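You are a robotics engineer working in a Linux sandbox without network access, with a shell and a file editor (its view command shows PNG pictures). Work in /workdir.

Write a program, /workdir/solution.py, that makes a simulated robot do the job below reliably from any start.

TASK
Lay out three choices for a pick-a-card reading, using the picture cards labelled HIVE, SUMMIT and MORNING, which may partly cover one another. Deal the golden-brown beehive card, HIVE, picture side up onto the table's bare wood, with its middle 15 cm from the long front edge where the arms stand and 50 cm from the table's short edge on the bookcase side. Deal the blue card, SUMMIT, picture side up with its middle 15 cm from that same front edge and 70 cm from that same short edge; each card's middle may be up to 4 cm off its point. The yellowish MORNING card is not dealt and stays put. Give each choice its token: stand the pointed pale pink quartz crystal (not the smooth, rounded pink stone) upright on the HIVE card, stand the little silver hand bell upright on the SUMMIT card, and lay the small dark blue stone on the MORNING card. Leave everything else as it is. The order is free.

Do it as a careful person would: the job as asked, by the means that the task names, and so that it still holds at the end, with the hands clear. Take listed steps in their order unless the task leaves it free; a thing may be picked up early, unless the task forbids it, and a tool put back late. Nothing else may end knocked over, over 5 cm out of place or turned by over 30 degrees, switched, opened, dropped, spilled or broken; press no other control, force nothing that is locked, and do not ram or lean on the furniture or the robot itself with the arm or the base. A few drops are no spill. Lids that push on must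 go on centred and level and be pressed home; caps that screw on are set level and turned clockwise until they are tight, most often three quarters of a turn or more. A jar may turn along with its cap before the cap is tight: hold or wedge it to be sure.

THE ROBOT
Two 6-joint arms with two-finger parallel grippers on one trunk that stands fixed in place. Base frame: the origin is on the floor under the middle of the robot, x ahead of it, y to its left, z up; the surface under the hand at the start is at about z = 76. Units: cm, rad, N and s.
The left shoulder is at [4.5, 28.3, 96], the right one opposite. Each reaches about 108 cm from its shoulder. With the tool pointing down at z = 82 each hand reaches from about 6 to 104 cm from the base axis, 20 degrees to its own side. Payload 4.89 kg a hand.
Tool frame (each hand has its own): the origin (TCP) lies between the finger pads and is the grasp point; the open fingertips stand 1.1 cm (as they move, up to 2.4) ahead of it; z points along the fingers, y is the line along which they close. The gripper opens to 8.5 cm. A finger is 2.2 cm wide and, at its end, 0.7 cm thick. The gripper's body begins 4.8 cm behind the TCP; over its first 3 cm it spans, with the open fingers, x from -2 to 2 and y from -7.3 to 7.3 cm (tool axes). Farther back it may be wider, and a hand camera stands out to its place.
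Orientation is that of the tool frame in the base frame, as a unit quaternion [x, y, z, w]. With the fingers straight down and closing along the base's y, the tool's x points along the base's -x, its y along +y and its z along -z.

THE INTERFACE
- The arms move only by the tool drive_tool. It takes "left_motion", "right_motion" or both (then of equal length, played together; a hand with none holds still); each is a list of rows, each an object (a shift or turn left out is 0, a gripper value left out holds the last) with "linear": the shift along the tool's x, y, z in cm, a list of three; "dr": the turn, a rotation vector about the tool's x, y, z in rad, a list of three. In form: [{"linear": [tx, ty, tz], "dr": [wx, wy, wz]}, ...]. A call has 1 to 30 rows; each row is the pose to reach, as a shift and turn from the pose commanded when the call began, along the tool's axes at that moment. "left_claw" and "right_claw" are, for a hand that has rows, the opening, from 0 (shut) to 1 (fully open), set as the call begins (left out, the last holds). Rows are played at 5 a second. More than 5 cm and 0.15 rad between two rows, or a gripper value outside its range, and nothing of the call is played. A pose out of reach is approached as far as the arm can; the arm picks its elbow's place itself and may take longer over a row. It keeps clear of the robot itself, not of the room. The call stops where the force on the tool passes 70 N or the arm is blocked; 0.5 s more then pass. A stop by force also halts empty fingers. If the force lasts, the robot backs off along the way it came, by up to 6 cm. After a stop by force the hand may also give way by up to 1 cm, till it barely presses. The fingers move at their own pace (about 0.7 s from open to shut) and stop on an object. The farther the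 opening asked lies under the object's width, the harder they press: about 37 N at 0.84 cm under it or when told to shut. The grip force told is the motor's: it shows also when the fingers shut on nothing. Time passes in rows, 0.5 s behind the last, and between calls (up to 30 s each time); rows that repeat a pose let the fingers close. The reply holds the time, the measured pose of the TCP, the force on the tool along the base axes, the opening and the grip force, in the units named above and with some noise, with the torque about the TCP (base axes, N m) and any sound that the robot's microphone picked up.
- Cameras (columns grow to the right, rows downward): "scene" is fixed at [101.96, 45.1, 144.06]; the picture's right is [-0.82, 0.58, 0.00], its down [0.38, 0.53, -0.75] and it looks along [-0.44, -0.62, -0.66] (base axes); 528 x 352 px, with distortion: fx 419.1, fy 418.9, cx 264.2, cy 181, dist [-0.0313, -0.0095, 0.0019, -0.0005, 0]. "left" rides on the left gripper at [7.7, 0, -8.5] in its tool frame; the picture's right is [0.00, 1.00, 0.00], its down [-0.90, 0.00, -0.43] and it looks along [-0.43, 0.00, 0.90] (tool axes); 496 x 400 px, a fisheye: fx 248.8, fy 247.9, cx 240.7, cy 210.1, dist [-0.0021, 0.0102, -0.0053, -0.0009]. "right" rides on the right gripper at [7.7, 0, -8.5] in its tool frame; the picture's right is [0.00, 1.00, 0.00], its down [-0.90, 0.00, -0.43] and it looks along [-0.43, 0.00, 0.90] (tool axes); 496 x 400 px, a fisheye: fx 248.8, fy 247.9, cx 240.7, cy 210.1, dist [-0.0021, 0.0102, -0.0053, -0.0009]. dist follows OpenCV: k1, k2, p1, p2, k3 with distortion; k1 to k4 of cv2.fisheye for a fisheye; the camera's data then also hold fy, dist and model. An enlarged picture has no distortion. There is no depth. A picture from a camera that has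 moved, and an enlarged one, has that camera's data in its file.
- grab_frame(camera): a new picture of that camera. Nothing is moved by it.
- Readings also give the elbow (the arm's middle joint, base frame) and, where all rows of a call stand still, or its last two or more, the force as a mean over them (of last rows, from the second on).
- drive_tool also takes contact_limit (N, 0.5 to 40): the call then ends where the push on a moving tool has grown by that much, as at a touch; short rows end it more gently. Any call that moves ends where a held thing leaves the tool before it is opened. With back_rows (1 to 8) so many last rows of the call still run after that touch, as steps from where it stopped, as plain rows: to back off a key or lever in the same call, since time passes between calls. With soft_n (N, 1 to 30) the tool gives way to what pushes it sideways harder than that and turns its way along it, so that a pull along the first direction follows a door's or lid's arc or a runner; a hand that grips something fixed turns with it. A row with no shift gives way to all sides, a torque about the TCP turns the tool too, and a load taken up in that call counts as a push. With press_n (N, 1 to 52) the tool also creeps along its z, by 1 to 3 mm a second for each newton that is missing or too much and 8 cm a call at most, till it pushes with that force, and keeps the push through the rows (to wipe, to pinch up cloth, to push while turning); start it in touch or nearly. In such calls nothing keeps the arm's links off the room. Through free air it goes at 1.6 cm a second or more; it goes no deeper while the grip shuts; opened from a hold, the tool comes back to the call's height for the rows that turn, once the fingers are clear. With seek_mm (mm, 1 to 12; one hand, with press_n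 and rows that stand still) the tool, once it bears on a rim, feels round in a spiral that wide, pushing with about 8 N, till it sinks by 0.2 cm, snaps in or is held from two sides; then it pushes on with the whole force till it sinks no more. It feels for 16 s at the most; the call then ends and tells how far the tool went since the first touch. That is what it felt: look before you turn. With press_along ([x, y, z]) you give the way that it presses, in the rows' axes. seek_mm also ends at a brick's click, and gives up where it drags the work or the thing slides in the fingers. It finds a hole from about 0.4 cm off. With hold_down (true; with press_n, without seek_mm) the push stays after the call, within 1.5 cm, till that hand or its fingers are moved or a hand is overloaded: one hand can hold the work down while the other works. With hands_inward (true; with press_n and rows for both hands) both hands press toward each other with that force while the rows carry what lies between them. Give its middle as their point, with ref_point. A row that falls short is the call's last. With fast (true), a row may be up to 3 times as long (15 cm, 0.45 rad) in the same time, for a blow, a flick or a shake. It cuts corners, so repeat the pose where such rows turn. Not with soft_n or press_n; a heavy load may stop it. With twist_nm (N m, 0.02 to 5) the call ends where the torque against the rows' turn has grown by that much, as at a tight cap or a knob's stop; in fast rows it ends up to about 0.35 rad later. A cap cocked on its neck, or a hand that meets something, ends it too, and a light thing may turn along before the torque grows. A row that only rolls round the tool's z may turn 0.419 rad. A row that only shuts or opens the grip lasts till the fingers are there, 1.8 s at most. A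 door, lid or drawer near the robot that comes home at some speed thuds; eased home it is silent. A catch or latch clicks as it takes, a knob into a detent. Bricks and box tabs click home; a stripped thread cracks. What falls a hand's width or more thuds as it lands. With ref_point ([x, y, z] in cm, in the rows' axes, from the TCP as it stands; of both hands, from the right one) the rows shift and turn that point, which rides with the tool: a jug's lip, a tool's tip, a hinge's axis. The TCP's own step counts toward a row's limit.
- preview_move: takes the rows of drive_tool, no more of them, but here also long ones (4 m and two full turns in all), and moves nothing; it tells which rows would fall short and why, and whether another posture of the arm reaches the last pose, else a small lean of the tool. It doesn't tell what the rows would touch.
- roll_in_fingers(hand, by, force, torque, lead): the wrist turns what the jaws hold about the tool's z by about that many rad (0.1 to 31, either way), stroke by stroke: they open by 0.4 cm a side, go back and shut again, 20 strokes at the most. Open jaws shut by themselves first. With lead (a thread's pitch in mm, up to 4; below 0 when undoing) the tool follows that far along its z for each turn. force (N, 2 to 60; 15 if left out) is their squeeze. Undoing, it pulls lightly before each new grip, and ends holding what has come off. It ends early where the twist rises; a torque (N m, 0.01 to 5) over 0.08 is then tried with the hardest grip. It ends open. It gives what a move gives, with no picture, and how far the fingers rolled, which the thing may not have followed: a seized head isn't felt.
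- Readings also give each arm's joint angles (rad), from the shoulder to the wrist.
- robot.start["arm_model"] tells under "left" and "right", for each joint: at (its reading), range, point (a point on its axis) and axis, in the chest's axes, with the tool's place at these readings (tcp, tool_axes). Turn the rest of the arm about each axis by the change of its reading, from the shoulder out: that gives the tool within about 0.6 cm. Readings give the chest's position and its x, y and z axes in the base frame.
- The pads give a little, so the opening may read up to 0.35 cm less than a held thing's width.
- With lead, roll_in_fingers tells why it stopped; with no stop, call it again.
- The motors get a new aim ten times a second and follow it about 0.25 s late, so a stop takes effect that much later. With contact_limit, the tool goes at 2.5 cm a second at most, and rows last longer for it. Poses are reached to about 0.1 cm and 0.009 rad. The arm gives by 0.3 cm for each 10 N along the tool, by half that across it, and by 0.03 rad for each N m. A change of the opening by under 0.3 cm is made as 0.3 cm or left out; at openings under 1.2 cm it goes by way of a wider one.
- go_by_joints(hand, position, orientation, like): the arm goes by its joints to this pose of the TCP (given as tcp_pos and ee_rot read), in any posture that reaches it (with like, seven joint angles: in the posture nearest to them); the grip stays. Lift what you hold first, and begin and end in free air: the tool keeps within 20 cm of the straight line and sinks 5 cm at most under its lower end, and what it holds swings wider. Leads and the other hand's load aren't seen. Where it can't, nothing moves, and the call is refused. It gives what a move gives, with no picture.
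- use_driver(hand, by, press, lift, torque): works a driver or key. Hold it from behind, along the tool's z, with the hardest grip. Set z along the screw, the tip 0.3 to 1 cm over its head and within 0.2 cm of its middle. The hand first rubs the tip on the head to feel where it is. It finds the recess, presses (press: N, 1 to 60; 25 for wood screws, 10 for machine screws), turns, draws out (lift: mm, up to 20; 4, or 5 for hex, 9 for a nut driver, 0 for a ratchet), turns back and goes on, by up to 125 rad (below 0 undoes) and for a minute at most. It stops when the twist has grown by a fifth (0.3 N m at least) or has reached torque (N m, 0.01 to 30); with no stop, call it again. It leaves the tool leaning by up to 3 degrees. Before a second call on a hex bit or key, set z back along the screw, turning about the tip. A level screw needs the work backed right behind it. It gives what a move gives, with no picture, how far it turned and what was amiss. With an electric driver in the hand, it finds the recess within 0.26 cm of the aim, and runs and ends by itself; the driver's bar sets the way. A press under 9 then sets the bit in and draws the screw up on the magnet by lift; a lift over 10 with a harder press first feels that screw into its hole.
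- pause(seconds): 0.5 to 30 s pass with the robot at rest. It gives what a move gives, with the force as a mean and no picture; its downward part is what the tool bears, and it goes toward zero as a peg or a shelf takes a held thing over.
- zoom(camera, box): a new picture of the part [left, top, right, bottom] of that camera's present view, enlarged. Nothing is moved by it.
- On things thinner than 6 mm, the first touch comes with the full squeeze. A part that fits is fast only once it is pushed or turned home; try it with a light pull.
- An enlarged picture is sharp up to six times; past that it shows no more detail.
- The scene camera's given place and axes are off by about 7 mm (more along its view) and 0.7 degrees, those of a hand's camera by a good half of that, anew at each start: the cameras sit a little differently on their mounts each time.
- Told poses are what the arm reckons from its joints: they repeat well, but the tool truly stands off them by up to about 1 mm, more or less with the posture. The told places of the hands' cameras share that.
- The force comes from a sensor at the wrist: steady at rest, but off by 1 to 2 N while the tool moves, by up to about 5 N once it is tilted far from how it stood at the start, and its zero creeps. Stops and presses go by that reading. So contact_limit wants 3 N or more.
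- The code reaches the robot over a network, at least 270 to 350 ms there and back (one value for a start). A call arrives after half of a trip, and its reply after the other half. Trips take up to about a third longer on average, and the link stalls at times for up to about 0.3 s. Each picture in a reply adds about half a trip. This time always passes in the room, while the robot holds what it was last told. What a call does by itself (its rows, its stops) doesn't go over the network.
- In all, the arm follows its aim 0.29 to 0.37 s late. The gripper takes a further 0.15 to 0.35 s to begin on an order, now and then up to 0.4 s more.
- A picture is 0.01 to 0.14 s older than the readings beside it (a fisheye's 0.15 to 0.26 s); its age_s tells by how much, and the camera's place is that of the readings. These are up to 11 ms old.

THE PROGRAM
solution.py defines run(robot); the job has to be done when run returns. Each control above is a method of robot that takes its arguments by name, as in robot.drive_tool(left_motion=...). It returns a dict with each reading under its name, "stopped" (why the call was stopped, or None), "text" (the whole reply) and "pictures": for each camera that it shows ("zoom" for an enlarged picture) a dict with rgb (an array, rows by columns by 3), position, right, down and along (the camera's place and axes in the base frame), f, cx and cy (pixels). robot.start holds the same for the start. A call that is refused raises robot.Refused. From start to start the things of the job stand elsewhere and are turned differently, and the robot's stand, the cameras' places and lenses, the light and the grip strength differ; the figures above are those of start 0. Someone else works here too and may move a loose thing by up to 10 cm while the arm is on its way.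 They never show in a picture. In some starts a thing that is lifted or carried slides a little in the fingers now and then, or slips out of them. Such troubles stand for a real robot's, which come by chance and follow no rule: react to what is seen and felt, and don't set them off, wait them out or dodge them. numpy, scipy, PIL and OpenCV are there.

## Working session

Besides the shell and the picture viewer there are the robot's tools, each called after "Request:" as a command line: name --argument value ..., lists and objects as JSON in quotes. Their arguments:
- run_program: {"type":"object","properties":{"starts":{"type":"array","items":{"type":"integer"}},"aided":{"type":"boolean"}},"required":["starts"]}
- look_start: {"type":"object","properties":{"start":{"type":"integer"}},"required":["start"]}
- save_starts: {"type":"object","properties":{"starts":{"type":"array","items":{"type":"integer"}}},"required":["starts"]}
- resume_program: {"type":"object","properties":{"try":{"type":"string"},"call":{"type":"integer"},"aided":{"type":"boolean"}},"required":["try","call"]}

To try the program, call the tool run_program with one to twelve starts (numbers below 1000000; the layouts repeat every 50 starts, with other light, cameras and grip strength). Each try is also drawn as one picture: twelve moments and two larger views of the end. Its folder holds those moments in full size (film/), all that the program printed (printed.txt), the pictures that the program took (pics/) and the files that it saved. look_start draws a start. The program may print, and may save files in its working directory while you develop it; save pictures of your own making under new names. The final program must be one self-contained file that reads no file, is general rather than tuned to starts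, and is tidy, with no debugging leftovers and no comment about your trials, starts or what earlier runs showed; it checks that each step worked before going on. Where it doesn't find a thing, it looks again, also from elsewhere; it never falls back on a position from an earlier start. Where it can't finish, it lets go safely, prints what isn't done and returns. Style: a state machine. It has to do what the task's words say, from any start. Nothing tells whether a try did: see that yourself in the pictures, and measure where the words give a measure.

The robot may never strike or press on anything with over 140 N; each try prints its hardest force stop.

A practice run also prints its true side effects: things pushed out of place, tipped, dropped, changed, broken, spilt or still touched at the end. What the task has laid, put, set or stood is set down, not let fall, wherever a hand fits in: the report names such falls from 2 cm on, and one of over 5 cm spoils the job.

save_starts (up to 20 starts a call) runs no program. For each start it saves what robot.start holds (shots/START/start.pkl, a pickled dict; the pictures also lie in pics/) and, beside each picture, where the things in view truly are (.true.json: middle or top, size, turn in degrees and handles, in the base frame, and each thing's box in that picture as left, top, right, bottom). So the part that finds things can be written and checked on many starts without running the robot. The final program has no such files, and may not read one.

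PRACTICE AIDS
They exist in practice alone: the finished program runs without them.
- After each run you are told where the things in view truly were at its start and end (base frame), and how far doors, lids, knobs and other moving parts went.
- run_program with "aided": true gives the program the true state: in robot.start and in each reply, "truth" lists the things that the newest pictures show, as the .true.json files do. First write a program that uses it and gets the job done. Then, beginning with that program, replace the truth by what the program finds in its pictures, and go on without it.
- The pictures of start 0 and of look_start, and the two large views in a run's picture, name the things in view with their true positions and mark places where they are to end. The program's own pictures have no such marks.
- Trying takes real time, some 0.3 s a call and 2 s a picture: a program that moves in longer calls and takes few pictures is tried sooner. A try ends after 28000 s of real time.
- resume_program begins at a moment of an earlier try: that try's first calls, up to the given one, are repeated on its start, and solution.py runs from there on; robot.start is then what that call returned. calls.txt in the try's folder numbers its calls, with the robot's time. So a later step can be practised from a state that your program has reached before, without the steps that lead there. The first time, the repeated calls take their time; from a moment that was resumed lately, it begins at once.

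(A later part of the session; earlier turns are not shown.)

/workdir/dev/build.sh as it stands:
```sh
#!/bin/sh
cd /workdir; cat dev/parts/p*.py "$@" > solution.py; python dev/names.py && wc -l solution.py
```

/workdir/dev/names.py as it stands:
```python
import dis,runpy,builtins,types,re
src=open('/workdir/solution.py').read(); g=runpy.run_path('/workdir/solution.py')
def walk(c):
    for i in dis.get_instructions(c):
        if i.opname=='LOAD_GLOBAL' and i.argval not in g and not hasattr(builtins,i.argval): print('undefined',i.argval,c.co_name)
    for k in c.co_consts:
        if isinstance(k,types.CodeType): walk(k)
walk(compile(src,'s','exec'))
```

```bash
cd /workdir && cat dev/parts/p4*.py dev/parts/p5*.py dev/parts/p6*.py
```

```text
# ---------------------------------------------------------------- the tokens

BRIGHT, BLUE = (0.3, 0.3, 0.4), (-0.7, -0.3, 1.0)  # weights of the red, green and blue tones
ROUND = heading(np.arange(24) * np.pi / 12).T


@dataclass(frozen=True)
class Stance:
    """A way in which a token can rest on the table."""
    grip_at: float  # how far from its foot it is gripped
    hues: tuple  # of parts of it: how far from its foot, its red and its blue tone less the green one
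    tilt: float = 0.0  # of its axis
    roll: float = 0.0  # about its axis


@dataclass(frozen=True)
class Kind:
    name: str
    sections: tuple  # of its body: height, half length, half width
    stances: tuple
    tone: tuple  # by which it stands out from afar
    spot: tuple  # height and width of the part that stands out
    least_merit: float  # of a fit that is believed
    must_stand: bool = True
    ring: tuple = ()  # height and radius of a ring on top

    @cached_property
    def body(self):
        return np.vstack([np.insert(ROUND * halves, 2, height, 1) for height, *halves in self.sections])


STONE = Kind("blue stone", ((0, 0.5, 0.4), (0.1, 1.55, 1.3), (1.05, 1.55, 1.3), (1.55, 1.25, 1.0), (1.7, 0.5, 0.4)),
             (Stance(0.85, ((0.9, 0.02, 0.22),)),
              Stance(0.85, ((0.9, 0.02, 0.22),), tilt=1.71)),
             tone=BLUE, spot=(0.9, 2.5), least_merit=0.5, must_stand=False)
CRYSTAL = Kind("quartz crystal", ((0, 1.2, 0.85), (0.55, 1.45, 1.05), (1.75, 1.15, 0.9), (2.95, 0.5, 0.25)),
               (Stance(1.1, ((1.9, 0.1, -0.1),)),
                Stance(0.6, ((2.4, 0.13, -0.13), (0.3, 0.22, -0.44)), tilt=1.75),
                Stance(0.6, ((2.4, 0.13, -0.13), (0.3, 0.22, -0.44)), tilt=1.94, roll=np.pi / 2)),
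               tone=BRIGHT, spot=(1.9, 2.2), least_merit=0.43)
BELL = Kind("hand bell", ((0, 1.15, 1.15), (3.1, 0.72, 0.72), (3.3, 0.55, 0.55), (3.5, 0.1, 0.1)),
            (Stance(2.1, ((3.3, 0.16, -0.22),)),
             Stance(1.3, ((3.3, 0.18, -0.25),), tilt=1.71)),
            tone=BRIGHT, spot=(3.3, 1.0), least_merit=0.3, ring=(4.65, 0.67))


@dataclass
class Token:
    kind: Kind
    xy: np.ndarray  # of the point where it is gripped
    yaw: float  # of the way in which its body is longest across, or of its ring
    stance: Stance

    @property
    def fallen(self):
        return self.kind.must_stand and self.stance.tilt > 0

    @cached_property
    def axes(self):
        return Rotation.from_euler("ZXZ", (self.yaw, self.stance.tilt, self.stance.roll)).as_matrix()

    @cached_property
    def height(self):
        """Of the point where it is gripped."""
        return np.max((self.stance.grip_at * UP - self.kind.body) @ self.axes[2])

    @property
    def spine(self):
        """Points along its axis from foot to top."""
        return self._placed(np.linspace(0, sum(self.kind.ring) or self.kind.sections[-1][0], 5)[:, None] * UP)

    def outline(self, margin=0.0):
        return self.xy + ROUND * ((3.0 if self.fallen else 1.6) + margin)

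    def _placed(self, points):
        return over_table(self.xy, self.height) + (points - self.stance.grip_at * UP) @ self.axes.T

    def contours(self, view):
        """The closed lines along which the view should show the token's edges."""
        body = self._placed(self.kind.body)
        spots = view.pixels(body)
        hull = cv2.convexHull(spots.astype(np.float32), returnPoints=False).ravel()
        hull = np.append(hull, hull[0])
        along = np.append(0, np.cumsum(length(np.diff(spots[hull], axis=0))))
        even = np.linspace(0, along[-1], 36, endpoint=False)
        yield np.transpose([np.interp(even, along, values) for values in body[hull].T])
        if self.kind.ring:
            height, radius = self.kind.ring
            yield self._placed(np.insert(ROUND * radius, 1, 0, 1) + height * UP)

    def support(self, views, shifts=((0.0, 0.0),)):
        """How well the views' edges follow the token's contours, for each shift of it."""
        shifts = np.insert(shifts, 2, 0, 1)[:, None]
        scores = []
        for view in views:
            agreement = []
            for line in self.contours(view):
                spots = view.pixels(line)
                slope = bearing((np.roll(spots, 1, 0) - np.roll(spots, -1, 0)).T)
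                agreement.append(-(view.read(view.edges, line + shifts) * heading(2 * slope).T).sum(-1))
            scores.append(np.hstack(agreement).mean(1))
        return np.mean(scores, 0) - 0.5 * np.std(scores, 0)

    def merit(self, views):
        """How well the views agree with the token in shape and hue."""
        merit = self.support(views)[0]
        for height, *hue in self.stance.hues:
            rims = [self._placed(height * UP) + 0.4 * ROUND @ view.axes[:, :2].T for view in views]
            red, green, blue = np.median([tones(view.colours(rim)) for view, rim in zip(views, rims)], (0, 1))
            merit -= length(np.array([red, blue]) - green - hue)
        return merit

    def fitted(self, views):
        def changed(change):
            return Token(self.kind, self.xy + change[:2], self.yaw + change[2], self.stance)

        simplex = np.vstack([np.zeros(3), np.diag([0.15, 0.15, 0.2])])
        return changed(minimize(lambda change: -changed(change).support(views)[0], simplex[0], method="Nelder-Mead",
                                options={"initial_simplex": simplex, "xatol": 0.02, "fatol": 0.005}).x)


def best_token(kind, views, near, reach):
    """The pose, upright or lying within `reach` of a place, that the enlarged views support best."""
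    shifts = lattice(*[np.arange(-reach, reach, 0.2)] * 2).reshape(-1, 2)
    shifts = shifts[length(shifts) < reach]
    found = []
    for stance in kind.stances:
        for yaw in np.arange(32) * np.pi / 16 if stance.tilt else np.arange(6) * np.pi / 6:
            support = Token(kind, near, yaw, stance).support(views, shifts)
            found.append(Token(kind, near + shifts[support.argmax()], yaw, stance))
    found.sort(key=lambda token: -token.merit(views))
    return max((token.fitted(views) for token in found[:6]), key=lambda token: token.merit(views))


def token_guesses(kind, views, table):
    """The places where the wide views agree on a spot like the token's, the plainest first."""
    grid, (height, width) = table.grid, kind.spot
    disc = cv2.getStructuringElement(cv2.MORPH_ELLIPSE, (int(1.8 * width / grid.cell) | 1,) * 2)
    layers = []
    for view in views:
        image, seen = view.from_above(grid, height)
        layers.append((cv2.morphologyEx(tones(image) @ kind.tone, cv2.MORPH_TOPHAT, disc), seen))
    spots = merged(layers, 0.25)
    spots = (cv2.GaussianBlur(spots, None, 0.25 * width / grid.cell)
             - 2 * cv2.GaussianBlur(spots, None, 3 / grid.cell)) * table.top
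    peaks = (spots == ndimage.maximum_filter(spots, int(5 / grid.cell))) & (spots > 0.05)
    return grid.xy[peaks][np.argsort(-spots[peaks])]


# ---------------------------------------------------------------- the hands

CLEAR_Z = TABLE_Z + 30  # over everything that stands on the table
FULL_GAP = 8.5
PAD_HALF_WIDTH = 1.1
TIP_AHEAD = 2.4  # of the TCP, with the fingers less than half open
TOOL_LENGTH, WRIST_LINK, WRIST_OFFSET, ARM_SPAN = 24.2, 10.0, 13.4, (20.0, 80.0)


class Hand:
    """One arm with its gripper and its camera."""

    def __init__(self, robot, side):
        self.robot, self.side = robot, side
        self.sign = 1 if side == "left" else -1
        self.reading = robot.start
        self.mount = np.zeros(6)
        self.base = np.add(robot.start["chest position"], robot.start["arm_model"][side]["point"][0])
        self.lens = View(robot.start["pictures"][side], self.tcp, self.axes)
        self.camera_place = self.axes.T @ (self.lens.place - self.tcp)
        self.camera_axes = self.axes.T @ self.lens.axes

    @property
    def tcp(self):
        return np.array(self.reading[f"{self.side}_tcp_pos"], float)

    @property
    def axes(self):
        return Rotation.from_quat(self.reading[f"{self.side}_ee_rot"]).as_matrix()

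    @property
    def gap(self):
        return self.reading[f"{self.side}_finger_gap"]

    def outward(self, xy):
        return bearing(xy[:2] - self.base[:2])

    def is_near(self, xy):
        return length(xy - self.base[:2]) < 106 and xy[0] > self.base[0] + 22

    def reaches(self, tcp, axes):
        """Whether the arm takes this pose with ease, its wrist clear of the table and the trunk."""
        wrist = tcp - TOOL_LENGTH * axes[:, 2]
        radius = length((wrist - self.base)[:2])
        if radius < 2 * WRIST_OFFSET or min(wrist[0], (tcp + axes @ self.camera_place)[0]) < self.base[0] + 16:
            return False
        swing = self.outward(wrist) + self.sign * np.arcsin(WRIST_OFFSET / radius)
        sideways = np.array([-np.sin(swing), np.cos(swing), 0.0])
        link = np.cross(axes[:, 2], sideways)
        if length(link) < 0.3:
            return False
        joint = wrist + self.sign * WRIST_OFFSET * sideways - WRIST_LINK * link / length(link)
        return (ARM_SPAN[0] < length(joint - self.base) < ARM_SPAN[1]
                and min(joint[2], wrist[2]) > TABLE_Z + 12)

    def _play(self, poses, **options):
        """Drive through the poses, a row each. Returns why the robot stopped, or None."""
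        tcp, axes = self.tcp, self.axes
        for first in range(0, len(poses), 30):
            part = poses[first:first + 30]
            rows = [{"linear": (axes.T @ (p - tcp)).tolist(),
                     "dr": Rotation.from_matrix(axes.T @ a).as_rotvec().tolist()} for p, a in part]
            self.reading = self.robot.drive_tool(**{f"{self.side}_motion": rows}, **options)
            if self.reading["stopped"]:
                break
            tcp, axes = part[-1]
        return self.reading["stopped"]

    def move(self, *way, step=4.0, swing=0.12, gap=None, **options):
        """Go straight from pose to pose and come to rest. Returns why the robot stopped, or None."""
        tcp, axes, poses = self.tcp, self.axes, []
        for goal, goal_axes in way:
            spin = Rotation.from_matrix(axes.T @ goal_axes).as_rotvec()
            count = int(max(length(goal - tcp) / step, length(spin) / swing)) + 1
            poses += [(tcp + (goal - tcp) * share, axes @ turn(spin * share))
                      for share in np.arange(1, count + 1) / count]
            tcp, axes = poses[-1]
        if gap is not None:
            options[f"{self.side}_claw"] = float(gap / FULL_GAP)
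        return self._play(poses + poses[-1:] * 2, **options)

    def go(self, *way, **options):
        """A move that has to arrive."""
        stopped = self.move(*way, **options)
        if stopped or length((self.tcp - way[-1][0])[:2]) > 1.0:
            raise Trouble(f"the {self.side} hand did not arrive ({stopped or 'out of reach'})")

    def touch_down(self, depth):
        """Sink gently, by `depth` at most, till the tool bears on something. Returns whether it does."""
        return bool(self.move((self.tcp - depth * UP, self.axes), step=0.12, contact_limit=3))

    def rise(self, by, **options):
        return self.move((self.tcp + by * UP, self.axes), **options)

    def set_gap(self, gap):
        self._play([(self.tcp, self.axes)] * 6, **{f"{self.side}_claw": float(gap / FULL_GAP)})

    def swivel(self, start, goal):
        """The poses from one pose to another that keep the camera on the robot's side of the wrist."""
        (tcp, axes), (goal_tcp, goal_axes) = start, goal
        yaws = [self.outward(p) + wrap(yaw_and_lean(a)[0] - self.outward(p)) for p, a in (start, goal)]
        if abs(yaws[1] - yaws[0]) < 2.0:
            return [goal]
        return [((tcp + goal_tcp) / 2, turn(UP * (yaws[1] - yaws[0]) / 2) @ axes), goal]

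    def overhead(self, tcp, axes):
        """The pose on high over a pose, drawn in and with less lean as far as the arm's reach demands."""
        above = np.array([*tcp[:2], max(CLEAR_Z, tcp[2])])
        easy = np.array([*(self.base[:2] + 60 * heading(self.outward(tcp))), above[2]])
        yaw, lean = yaw_and_lean(axes)
        poses = [(easy + share * (above - easy), attitude(yaw, share * lean)) for share in np.linspace(1, 0, 16)]
        return next((pose for pose in poses if self.reaches(*pose)), poses[-1])

    def travel(self, tcp, axes, gap=FULL_GAP):
        """Take the empty hand up, across and down to a pose."""
        if self.tcp[2] < CLEAR_Z - 1:
            lifted = self.tcp + max(0.0, TABLE_Z + 10 - self.tcp[2]) * UP
            self.move((lifted, self.axes), self.overhead(self.tcp, self.axes), step=3.0)
        self.go(*self.swivel((self.tcp, self.axes), self.overhead(tcp, axes)), (tcp, axes), gap=gap)

    def rest(self):
        place = np.array([self.base[0] + 40, self.base[1] + 16 * self.sign, CLEAR_Z + 2])
        if length(self.tcp - place) > 1:
            self.travel(place, attitude())

    def picture(self):
        reply = self.robot.grab_frame(camera=self.side)
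        return View(reply["pictures"][self.side], self.tcp, self.axes).correct(self.mount)

    def enlarged(self, target, radius):
        """An enlarged picture of all that is within `radius` of the target."""
        local = self.camera_axes.T @ (self.axes.T @ (target - self.tcp) - self.camera_place - self.mount[:3])
        middle = self.lens.pixels(self.lens.place + self.lens.axes @ local)
        half = self.lens.focal[0] * np.arctan(radius / length(local))
        size = self.lens.rgb.shape[1::-1]
        box = np.concatenate([np.clip(middle - half, 0, size), np.clip(middle + half, 0, size)])
        reply = self.robot.zoom(camera=self.side, box=[int(round(edge)) for edge in box])
        return View(reply["pictures"]["zoom"], self.tcp, self.axes).correct(self.mount)

    def aim(self, target, side, slant):
        """Point the camera at the target from on high, `side` rad round it from the arm's own bearing."""
        camera_slant = np.arccos(self.camera_axes[2, 2])
        for share in (1.0, 0.6, 0.0):
            for change in (0.0, -0.15, 0.15, -0.3, 0.3, -0.5, -0.7, -0.9):
                axes = attitude(self.outward(target) + side * share, slant + change - camera_slant)
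                along, offset = axes @ self.camera_axes[:, 2], axes @ self.camera_place
                tcp = target - offset + along * (CLEAR_Z + offset[2] - target[2]) / along[2]
                if self.reaches(tcp, axes):
                    return self.travel(tcp, axes)
        raise Trouble(f"the {self.side} hand cannot look at {np.round(target[:2])}")

    def close_ups(self, target, radius, slant):
        """Three enlarged pictures of the target from different sides."""
        views = []
        for side, steeper in ((-0.9, 0.0), (0.0, 0.25), (0.9, 0.0)):
            self.aim(target, side, slant - steeper)
            views.append(self.enlarged(target, radius))
        return views

    def overview(self):
        """Wide pictures of this arm's half of the table, from attitudes that differ well."""
        views = []
        for ahead, inward, yaw, lean in ((48, -12, 0.0, -0.2), (62, 2, 1.2, 0.1), (76, 14, 0.0, 0.0),
                                         (72, 34, -1.1, 0.0), (62, 36, -0.2, 0.35), (48, 26, 0.2, -0.15)):
            place = np.array([self.base[0] + ahead, self.base[1] - inward * self.sign, CLEAR_Z])
            self.travel(place, attitude(-yaw * self.sign, lean))
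            views.append(self.picture())
        return views


# ---------------------------------------------------------------- planning a carry

TOKEN_GAP = 4.7
TIP_CLEARANCE = 0.25
CARRY_LIFT = 3.0
LEANS = (0.0, 0.15, 0.3, 0.45, 0.6)
RIGHTING_LEANS = (-1.1, 0.6)  # swinging from one to the other sets a fallen token upright
RIGHTING_POINT = (12, 95)  # from the front edge and the bookcase side: open wood before the right arm
RIGHTING_INSET = 9.0  # from the cloth, so that the lowered wrist stays short of what stands on it
# Balls (x, y, z, radius, in tool axes) that fill the fingers, and also the gripper, the camera and the wrist.
FINGER_BALLS = np.array([(0, side * y, z, radius) for side in (-1, 1) for y, z, radius in
                         ((2.6, 1.3, 1.1), (3.0, -1.0, 1.4), (4.3, -4.0, 2.0), (5.2, -6.5, 2.2))])
TOOL_BALLS = np.vstack([FINGER_BALLS, (0, 0, -8.5, 4.0), (7.7, 0, -9.5, 3.0), (0, 0, -15, 5.0), (0, 0, -24, 6.5)])


def tip_drop(points, angles):
    """How far, in an attitude, the fingertips reach below points that are given in tool axes."""
    up = attitude(*angles)[2]
    return points @ up + np.abs(up) @ (PAD_HALF_WIDTH, TOKEN_GAP / 2, TIP_AHEAD)


@dataclass
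class Carry:
    """How a token is taken, carried along a way and put down; attitudes are given by their angles."""
    token: Token
    way: np.ndarray
    taken: tuple
    put: tuple

    @cached_property
    def hold(self):
        """The token's place between the pads, as deep as keeps the fingertips off the table."""
        spots = lattice(np.linspace(-0.4, 0.4, 9), [0], np.arange(1.8, 3.2, 0.04)).reshape(-1, 3)
        spots = spots[tip_drop(spots, self.taken) < self.token.height - TIP_CLEARANCE]
        return spots[length(spots - (0, 0, 1.0)).argmin()]

    @property
    def put_height(self):
        righted = self.put[1] != self.taken[1]
        return max(self.token.stance.grip_at if righted else self.token.height, tip_drop(self.hold, self.put))

    def pose(self, xy, height, *angles):
        axes = attitude(*angles)
        return over_table(xy, height) - axes @ self.hold, axes

    @property
    def pick_pose(self):
        return self.pose(self.way[0], self.token.height, *self.taken)

    @property
    def put_pose(self):
        return self.pose(self.way[-1], self.put_height, *self.put)

    @cached_property
    def poses(self):
        """The lifted poses from the one place to the other."""
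        changes = np.linspace((self.token.height, *self.taken), (self.put_height, *self.put), len(self.way))
        return [self.pose(xy, height + CARRY_LIFT, *angles) for xy, (height, *angles) in zip(self.way, changes)]


def way_round(table, token, goal, others):
    """Points along a way from a token to a goal that keeps clear of the other things."""
    crowding = table.crowding(token.outline(1.0), [other.outline(4.5) for other in others])
    bend, _ = table.route(crowding, token.xy, goal)
    return np.vstack([np.linspace(token.xy, bend, 6, endpoint=False), np.linspace(bend, goal, 7)])


def upright_carries(hand, table, token, others, goal):
    """The carries that take an upright token to a goal, each with its awkwardness."""
    way = way_round(table, token, goal, others)
    _, half_length, half_width = np.max(token.kind.sections, 0)
    for off, goal_off, lean in product(np.linspace(-1.35, 1.35, 19), np.linspace(-0.8, 0.8, 5), LEANS):
        yaw = hand.outward(token.xy) + off
        askew = wrap(yaw - token.yaw, np.pi)
        yield (off ** 2 + goal_off ** 2 + 1500 * (lean - 0.25) ** 4 + 40 * (half_length / half_width - 1) * askew ** 4,
               Carry(token, way, (yaw, lean), (hand.outward(goal) + goal_off, lean)))


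def righting_carries(hand, table, token, others, cards):
    """The carries that help a fallen token up, each with its awkwardness.

    It can be swung upright where it lies on the open wood with its top away from the robot.
    Otherwise it is first laid down in that way.
    """
    top = wrap(token.yaw - np.pi / 2)
    in_the_open = table.on_wood(token.xy, RIGHTING_INSET) and not any(card.holds(token.xy, -3.0) for card in cards)
    if in_the_open and abs(top) < 1.1:
        before, after = RIGHTING_LEANS
        for goal_yaw in np.linspace(-1.2, 1.2, 7):
            yield (goal_yaw - top) ** 2, Carry(token, np.tile(token.xy, (7, 1)), (top, before), (goal_yaw, after))
    crowding = table.crowding(token.outline(5.0), [thing.outline() for thing in (*others, *cards)])
    crowding[~table.on_wood(table.grid.xy, RIGHTING_INSET + 2.0)] = np.inf
    way = way_round(table, token, table.free_place(crowding, table.point(*RIGHTING_POINT)), others)
    for flip, askew, goal_top in product((0.0, np.pi), (0.0, -0.4, 0.4), (-0.45, 0.45)):
        off = wrap(top + flip + askew - hand.outward(token.xy))
        yaw, goal_yaw = hand.outward(token.xy) + off, wrap(goal_top + flip)
        for lean, bank in product(LEANS, np.linspace(-0.35, 0.35, 15)) if abs(off) < 2.4 else ():
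            yield (40 + 0.3 * (yaw - goal_yaw) ** 2 + 60 * lean ** 2 + 200 * bank ** 2 + 100 * askew ** 2,
                   Carry(token, way, (yaw, lean, bank), (goal_yaw, lean, bank)))


def middles(balls, pose):
    tcp, axes = pose
    return tcp + balls[:, :3] @ axes.T


def nearness(pose, others):
    """A cost that grows as the tool comes near to other tokens."""
    balls = middles(TOOL_BALLS, pose)
    room = [(length(balls - other.spine[:, None]) - TOOL_BALLS[:, 3]).min() - 1.3 for other in others]
    return sum(max(0.0, 2.0 - free) ** 3 if free > -1.0 else np.inf for free in room)


def easiest(carries, hand, table, others, failed_grips):
    """The least awkward of the carries that the arm can make clear of the other tokens.

    A grip is more awkward where the fingers come near to other things, and where it has failed before.
    """
    room = table.grid.distance_to(table.clutter & table.top).astype(np.float32)
    least, best = np.inf, None
    for cost, carry in sorted(carries, key=lambda option: option[0]):
        if cost >= least:
            break
        fingers = middles(FINGER_BALLS, carry.pick_pose)
        cost += 1.5 * np.clip(FINGER_BALLS[:, 3] + 2.0 - table.grid.read(room, fingers), 0.0, 4.0).sum()
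        cost += 8 * sum(length(fingers - middles(FINGER_BALLS, pose)).mean() < 2.0 for pose in failed_grips)
        if cost < least and hand.reaches(*carry.pick_pose):
            poses = (carry.pick_pose, carry.put_pose, *carry.poses)
            cost += max(nearness(pose, others) if hand.reaches(*pose) else np.inf for pose in poses)
            if cost < least:
                least, best = cost, carry
    if best is None:
        raise Trouble("the token cannot be gripped where it is")
    return best
```

```bash
cd /workdir && cat dev/parts/p7*.py dev/parts/p8*.py; cat dev/shim.py
```

```text
# ---------------------------------------------------------------- keeping track of the things

LEAST_LIKENESS = 0.58


class Scene:
    """What is known of the table and its things. A thing in doubt is looked for when it is asked for."""

    def __init__(self, dealer, carrier):
        self.dealer, self.carrier = dealer, carrier
        self.cards, self.tokens, self.card_views = {}, {}, {}
        self.expected = {}  # by name, where a thing should be
        self.certain = set()
        self.overview = []
        for hand in (carrier, dealer):
            views = self.use(hand).overview()
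            hand.mount = mount_error(views)
            self.overview += [view.correct(hand.mount) for view in views]
        self.table = Table(self.overview)

    def use(self, hand):
        """Clear the way for a hand."""
        (self.dealer if hand is self.carrier else self.carrier).rest()
        return hand

    def doubt(self, name, expected=None):
        self.certain.discard(name)
        if expected is not None:
            self.expected[name] = expected

    def _overviews(self):
        """The wide views at hand, then new ones."""
        yield self.overview
        self.overview = self.use(self.dealer).overview() + self.use(self.carrier).overview()
        yield self.overview

    def _note(self, name, thing):
        self.certain.add(name)
        self.expected[name] = thing.xy
        self.table.forget(thing.outline(0.8))

    def _card_leads(self, name):
        """Guesses at a card, from the place where it should be and then from the whole table."""
        place = self.expected.get(name)
        if place is not None:
            self.use(self.dealer).aim(over_table(place), 0.0, 0.35)
            views = [self.dealer.picture()]
            guesses = card_guesses(name, views, self.table)
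            if name in self.cards:
                guesses.append(Card(name, over_table(place), self.cards[name].axes))
            yield from sorted(guesses, key=lambda guess: length(guess.xy - place) / 100 - guess.likeness(views))[:2]
        for views in self._overviews():
            yield from card_guesses(name, views, self.table)

    def card(self, name):
        if name in self.certain:
            return self.cards[name]
        for guess in self._card_leads(name):
            if not self.dealer.is_near(guess.xy):
                continue
            views = self.use(self.dealer).close_ups(guess.middle, 12, 0.6)
            card = guess.fitted(views)
            if card.likeness(views) > LEAST_LIKENESS:
                self.cards[name], self.card_views[name] = card, views
                self._note(name, card)
                for other in FACES:
                    self.expected.setdefault(other, card.xy)  # one not yet seen may lie under this one
                return card
        raise NotFound(f"the {name} card was not found")

    def _token_leads(self, kind):
        """Places to search for a token, each with its radius, the likeliest first."""
        place = self.expected.get(kind.name)
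        if place is not None:
            yield from ((place, 4.0), (place, 11.0), (self.tokens[kind].xy, 11.0))
        for views in self._overviews():
            guesses = [xy for xy in token_guesses(kind, views, self.table) if self.carrier.is_near(xy)]
            yield from ((xy, 4.0) for xy in guesses[:5])
        if place is not None:
            yield from ((place + 18 * way, 11.0) for way in ROUND[::4] if self.carrier.is_near(place + 18 * way))

    def _examine(self, kind, place, radius):
        """The token if it shows within the radius of a place, else None."""
        views = self.use(self.carrier).close_ups(over_table(place, 2.0), radius + 3.5, 0.75)
        token = best_token(kind, views, place, radius)
        if radius > 4.0:
            return self._examine(kind, token.xy, 4.0) if token.merit(views) > 0.6 * kind.least_merit else None
        return token if token.merit(views) > kind.least_merit else None

    def token(self, kind):
        if kind.name in self.certain:
            return self.tokens[kind]
        for place, radius in self._token_leads(kind):
            token = self._examine(kind, place, radius)
            if token:
                self.tokens[kind] = token
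                self._note(kind.name, token)
                return token
        raise NotFound(f"the {kind.name} was not found")


# ---------------------------------------------------------------- the job

ATTEMPTS = 8  # at one step, in one round
ROUNDS = 4  # through all steps; the last one only checks
HOVER = 7.0
PRESS_LEAN, PRESS_GAP, PRESS_FORCE = 0.3, 0.3, 3
CORNER_INSET = 1.15


class State(Enum):
    SURVEY = auto()
    CHECK = auto()
    SLIDE_CARD = auto()
    PICK_TOKEN = auto()
    CARRY_TOKEN = auto()
    PUT_TOKEN = auto()
    RECOVER = auto()
    FINISH = auto()
    DONE = auto()


@dataclass(frozen=True)
class Spot:
    """Step: know where a token is, so that the cards and the hands can keep clear of it."""
    kind: Kind
    action = State.CHECK

    def __str__(self):
        return f"find the {self.kind.name}"

    def is_done(self, scene):
        return scene.token(self.kind) is not None


@dataclass(frozen=True)
class Draw:
    """Step: bring a card from the pile onto the wood, to a free place near a point."""
    card: str
    point: tuple  # from the front edge, from the short edge on the bookcase side
    action = State.SLIDE_CARD

    def __str__(self):
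        return f"draw the {self.card} card onto the wood"

    def is_done(self, scene):
        return scene.table.on_wood(scene.card(self.card).xy, inset=4.0)


class Deal(Draw):
    """Step: bring a card to its point."""

    def __str__(self):
        return f"deal the {self.card} card to its point"

    def is_done(self, scene):
        given = any(scene.card(self.card).holds(token.xy) for token in scene.tokens.values())
        return length(scene.card(self.card).xy - scene.table.point(*self.point)) < (3.0 if given else 1.5)


@dataclass(frozen=True)
class Give:
    """Step: put a token on a card."""
    kind: Kind
    card: str
    action = State.PICK_TOKEN

    def __str__(self):
        return f"put the {self.kind.name} on the {self.card} card"

    def is_done(self, scene):
        card, token = scene.card(self.card), scene.token(self.kind)
        return card.holds(token.xy, inset=2.0) and not token.fallen


# HIVE waits aside till SUMMIT has passed, and the stone leaves the wood before the cards are dealt.
STEPS = (Spot(STONE), Spot(CRYSTAL), Spot(BELL),
         Draw("HIVE", (18, 36)), Draw("SUMMIT", (18, 66)), Give(STONE, "MORNING"),
         Deal("SUMMIT", (15, 70)), Deal("HIVE", (15, 50)), Give(BELL, "SUMMIT"), Give(CRYSTAL, "HIVE"))


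class Job:
    """The state machine: each state's method does its part and returns the next state."""

    def __init__(self, robot):
        self.robot = robot
        self.dealer, self.carrier = Hand(robot, "left"), Hand(robot, "right")
        self.scene = self.carry = None
        self.holding = False
        self.missed_at = None  # where the look from just above a thing last failed to show it
        self.failed_grips = []
        self.agenda, self.undone = list(STEPS), set(STEPS)
        self.round, self.attempts, self.acted = 1, 0, False

    @property
    def step(self):
        return self.agenda[0]

    def run(self):
        handlers = {State.SURVEY: self.survey, State.CHECK: self.check, State.SLIDE_CARD: self.slide_card,
                    State.PICK_TOKEN: self.pick_token, State.CARRY_TOKEN: self.carry_token,
                    State.PUT_TOKEN: self.put_token, State.RECOVER: self.recover, State.FINISH: self.finish}
        state = State.SURVEY
        while state is not State.DONE:
            try:
                state = handlers[state]()
            except (Trouble, self.robot.Refused) as trouble:
                print(f"{state.name}: {trouble}")
                if isinstance(trouble, NotFound):
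                    self._next_step()
                state = State.RECOVER

    def survey(self):
        if self.attempts == ATTEMPTS:
            return State.FINISH
        self.attempts += 1
        self.scene = Scene(self.dealer, self.carrier)
        self.attempts = 0
        return State.CHECK

    def check(self):
        """Go on when the step is seen to be done. The job ends with a round that finds nothing to do."""
        if not self.agenda:
            if not self.acted:
                return State.FINISH
            self.agenda, self.round, self.acted = list(STEPS), self.round + 1, False
            self.scene.certain.clear()
        self.undone.add(self.step)
        self.attempts += 1
        if self.attempts <= ATTEMPTS:
            if self.step.is_done(self.scene):
                self.undone.remove(self.step)
            elif self.attempts < ATTEMPTS and self.round < ROUNDS:
                self.acted = True
                return self.step.action
        self._next_step()
        return State.CHECK

    def _next_step(self):
        self.agenda.pop(0)
        self.attempts = 0

    def slide_card(self):
        """Press lightly on the card and slide it round the other things to its place."""
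        scene, table = self.scene, self.scene.table
        card = scene.card(self.step.card)
        riders = [token for token in scene.tokens.values() if card.holds(token.xy)]
        others = [token.outline(1.0) for token in scene.tokens.values() if not card.holds(token.xy)]
        others += [other.outline() for other in scene.cards.values() if other is not card and table.on_wood(other.xy)]
        crowding = table.crowding(card.outline(0.5), others)
        goal = table.free_place(crowding, table.point(*self.step.point))
        spot = card.middle
        if riders or not table.on_wood(card.xy):
            # Pressed where it overlaps others, a card would take them along.
            corner = card.free_corner(scene.card_views[card.name], goal)
            spot = card.at(corner * (CARD_SIZE / 2 - CORNER_INSET))
        hand = scene.use(self.dealer)
        yaw = hand.outward(spot)
        if spot is not card.middle:
            yaw += np.clip(wrap(bearing(card.middle - spot) - yaw, np.pi), -0.9, 0.9)
        axes = attitude(yaw, PRESS_LEAN)
        tcp = over_table(spot) - axes @ (PAD_HALF_WIDTH, 0, TIP_AHEAD)
        shifts = [np.append(xy - card.xy, 0) for xy in table.route(crowding, card.xy, goal)]

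        scene.doubt(card.name)
        hand.travel(tcp + HOVER * UP, axes)
        if card.likeness([hand.picture()]) < 0.7 * LEAST_LIKENESS and self._first_miss(card.xy):
            raise Trouble(f"the {card.name} card is not where it was")
        if hand.move((tcp + (spot[2] - TABLE_Z + 1.2) * UP, axes), step=0.5, gap=PRESS_GAP, contact_limit=5):
            raise Trouble(f"the fingers met something over the {card.name} card")
        if not hand.touch_down(spot[2] - TABLE_Z + 2.0):
            raise Trouble(f"the fingers did not feel the {card.name} card")

        scene.doubt(card.name, goal)
        for token in riders:
            scene.doubt(token.kind.name, token.xy + goal - card.xy)
        start, press = hand.tcp, {"press_n": PRESS_FORCE, "press_along": (axes.T @ -UP).tolist()}
        # Slowly at first, so that the fingers follow the card down from whatever it lay on.
        hand.go((start + shifts[0] * min(1.0, 8 / (length(shifts[0]) + 1e-6)), axes), step=0.14, **press)
        hand.go(*((start + shift + (hand.tcp - start) * UP, axes) for shift in shifts), step=0.6, **press)
        hand.rise(HOVER, step=0.7)
        return State.CHECK

    def _first_miss(self, xy):
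        """Whether a thing is missed here for the first time; if not, a closer search has found it here since."""
        first = self.missed_at is None or length(xy - self.missed_at) > 0.5
        self.missed_at = xy
        return first

    def pick_token(self):
        scene, kind = self.scene, self.step.kind
        goal, token = scene.card(self.step.card).xy, scene.token(kind)
        hand = scene.use(self.carrier)
        others = [other for other in scene.tokens.values() if other is not token]
        if token.fallen:
            carries = righting_carries(hand, scene.table, token, others, scene.cards.values())
        else:
            carries = upright_carries(hand, scene.table, token, others, goal)
        self.carry = easiest(carries, hand, scene.table, others, self.failed_grips)
        tcp, axes = self.carry.pick_pose

        scene.doubt(kind.name)
        hand.travel(tcp + HOVER * UP, axes, gap=TOKEN_GAP)
        views = [hand.enlarged(over_table(token.xy, 2.0), 6.0)]
        seen = token.fitted(views)
        if ((seen.merit(views) < 0.7 * kind.least_merit or length(seen.xy - token.xy) > 0.7)
                and self._first_miss(token.xy)):
            raise Trouble(f"the {kind.name} is not where it was")
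        self.failed_grips.append((tcp, axes))  # until it is felt to hold
        if hand.move((tcp, axes), step=0.5, contact_limit=4) and hand.tcp[2] > tcp[2] + 0.4:
            raise Trouble(f"the fingers met something on their way to the {kind.name}")
        hand.set_gap(0.0)
        self.holding = True
        if not 1.0 < hand.gap < 3.8:
            raise Trouble(f"the fingers did not close on the {kind.name}")
        self.failed_grips.pop()
        return State.CARRY_TOKEN

    def carry_token(self):
        hand, name = self.carrier, self.step.kind.name
        lifted, *way = self.carry.poses
        stopped = hand.move(lifted, step=0.5) or hand.move(*way, step=1.2, swing=0.06)
        passed = self.carry.way[:length(self.carry.way - hand.tcp[:2]).argmin() + 1]
        self.scene.doubt(name, passed[np.abs(length(passed - hand.tcp[:2]) - 3.0).argmin()])
        if hand.gap < 0.5:
            raise Trouble(f"the {name} slipped")
        if stopped or length(hand.tcp - way[-1][0]) > 1.5:
            raise Trouble(f"the {name} did not arrive ({stopped or 'out of reach'})")
        return State.PUT_TOKEN

    def put_token(self):
        self.scene.doubt(self.step.kind.name, self.carry.way[-1])
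        self._let_go()
        return State.CHECK

    def _let_go(self):
        """Lower what the fingers hold till it bears on something, and only then open them."""
        hand = self.carrier
        if hand.gap > 0.15:
            foot = (hand.tcp + hand.axes @ self.carry.hold)[2] - self.carry.put_height
            if hand.touch_down(foot - TABLE_Z + 1.5):
                hand.rise(0.1)
        hand.set_gap(TOKEN_GAP)
        self.holding = False
        hand.rise(HOVER, step=0.7)

    def _withdraw(self):
        try:
            if self.holding:
                self._let_go()
            self.carrier.rest()
            self.dealer.rest()
        except (Trouble, self.robot.Refused) as trouble:
            print(f"While withdrawing: {trouble}")

    def recover(self):
        self._withdraw()
        if self.holding:
            return State.FINISH
        return State.CHECK if self.scene else State.SURVEY

    def finish(self):
        self._withdraw()
        undone = [str(step) for step in STEPS if step in self.undone]
        print("Not done: " + "; ".join(undone) + "." if undone else "The reading is laid out.")
        return State.DONE


def run(robot):
    Job(robot).run()

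# ======== development shim (not part of the final program)
import pickle as _pk
_LOG=open('log.txt','w')
def log(*a): _print(*a,file=_LOG,flush=True)
K={}
class Spy:
    def __init__(s,r): s.r=r; s.start=r.start; s.Refused=r.Refused; s.n=0; s.note(r.start)
    def note(s,r):
        for t in r.get('truth') or []: K[t['name']]=t
    def __getattr__(s,name):
        def call(**k):
            r=getattr(s.r,name)(**k); s.n+=1; s.note(r)
            if name=='drive_tool':
                h='left' if 'left_motion' in k else 'right'
                extra=[l for l in r['text'].split('\n') if 'sound' in l or 'heard' in l or 'short' in l]
                log(f'  {s.n}',h[0],r['t'],r[h+'_tcp_pos'],'F',r[h+'_contact_force'],'gap',r[h+'_finger_gap'],r[h+'_finger_force'],(r['stopped'] or '')[:110],*extra)
            return r
        return call
def _keep(fn):
    def f(self,*a,**k):
        v=fn(self,*a,**k); d=dict(v.__dict__); d["half"]=1; d['truth']=dict(K); d['side']=self.side; d['args']=a; d['mount']=self.mount
        d['rgb']=cv2.imencode('.png',v.rgb)[1]
        _pk.dump(d,open(f'v{self.robot.n:04d}_{self.side[0]}{fn.__name__[0]}_{TAG[0]}.pkl','wb')); return v
    return f
TAG=['x']
Hand.picture=_keep(Hand.picture); Hand.enlarged=_keep(Hand.enlarged)
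def tr(*names):
    for n in names:
        t=K.get(n)
        if t: log('T',n[:15],t['centre'],t.get('own_corners') or (t['yaw'],t['tilt'],t['size']))
def _wrap(cls,name,after):
    fn=getattr(cls,name) if cls else globals()[name]
    def f(*a,**k):
        r=fn(*a,**k); after(r,*a); return r
    setattr(cls,name,f) if cls else globals().__setitem__(name,f)
def _tag(name,t):
    fn=getattr(Scene,name)
    def f(s,x): TAG[0]=t(x); r=fn(s,x); TAG[0]='hover'; return r
    setattr(Scene,name,f)
_tag('card',lambda n:n.lower()); _tag('token',lambda k:k.name.split()[1]); TAG[0]='over'
_r=lambda x,n=1:np.round(x,n).tolist()
_wrap(None,'best_token',lambda t,k,V,near,reach:log('## tok',k.name.split()[1],_r(t.xy),'yaw',_r(t.yaw,2),'LYING'+'N'*(t.stance.roll>0) if t.stance.tilt else 'up','r',reach,'s %.2f m %.2f'%(t.support(V)[0],t.merit(V))))
_wrap(Card,'fitted',lambda c,_,V:log('## card',c.name,_r(c.middle),round(np.degrees(bearing(c.axes[:,0]))),'%.2f'%c.likeness(V)))
_wrap(Card,'likeness',lambda r,c,V:TAG[0]=='hover' and log('## hovercard',c.name,'%.2f'%r))
_wrap(Token,'fitted',lambda t,o,V:len(V)==1 and log('## hovertok',t.kind.name.split()[1],'d %.2f m %.2f'%(length(t.xy-o.xy),t.merit(V))))
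_wrap(Table,'route',lambda r,t,c,s,g:log('## route',_r(s),_r(r[0]),_r(g)))
_wrap(Table,'__init__',lambda r,t,V:log('## table',_r(t.corner,2),_r(t.axes[0],3),t.wood_depth,t.width))
_wrap(None,'easiest',lambda c,*a:log('## carry',_r(c.taken,2),_r(c.put,2),_r(c.hold,2),'near',_r(max(nearness(p,a[-2]) for p in [c.pick_pose,*c.poses]),2)))
_wrap(Hand,'touch_down',lambda r,h,d:log('## touch',r,_r(h.tcp[2]-76,2),'gap',h.gap))
_wrap(Hand,'set_gap',lambda r,h,g:g==0 and log('## grip',h.gap,_r(h.tcp[2]-76,2)))
_print=print
def print(*a): _print(*a); log('## PRINT',*a)
def _cmp(r,s,name,thing):
    t=K.get(name.lower()+' card' if name.isupper() else name)
    if t: log('## true',name,t['centre'],t.get('yaw'),t.get('tilt'),'err %.2f'%length(thing.xy-t['centre'][:2]))
_wrap(Scene,'_note',_cmp)
def run(robot): Job(Spy(robot)).run()
```

```bash
cd /workdir && dev/build.sh dev/shim.py
```

```text
1340 solution.py
```

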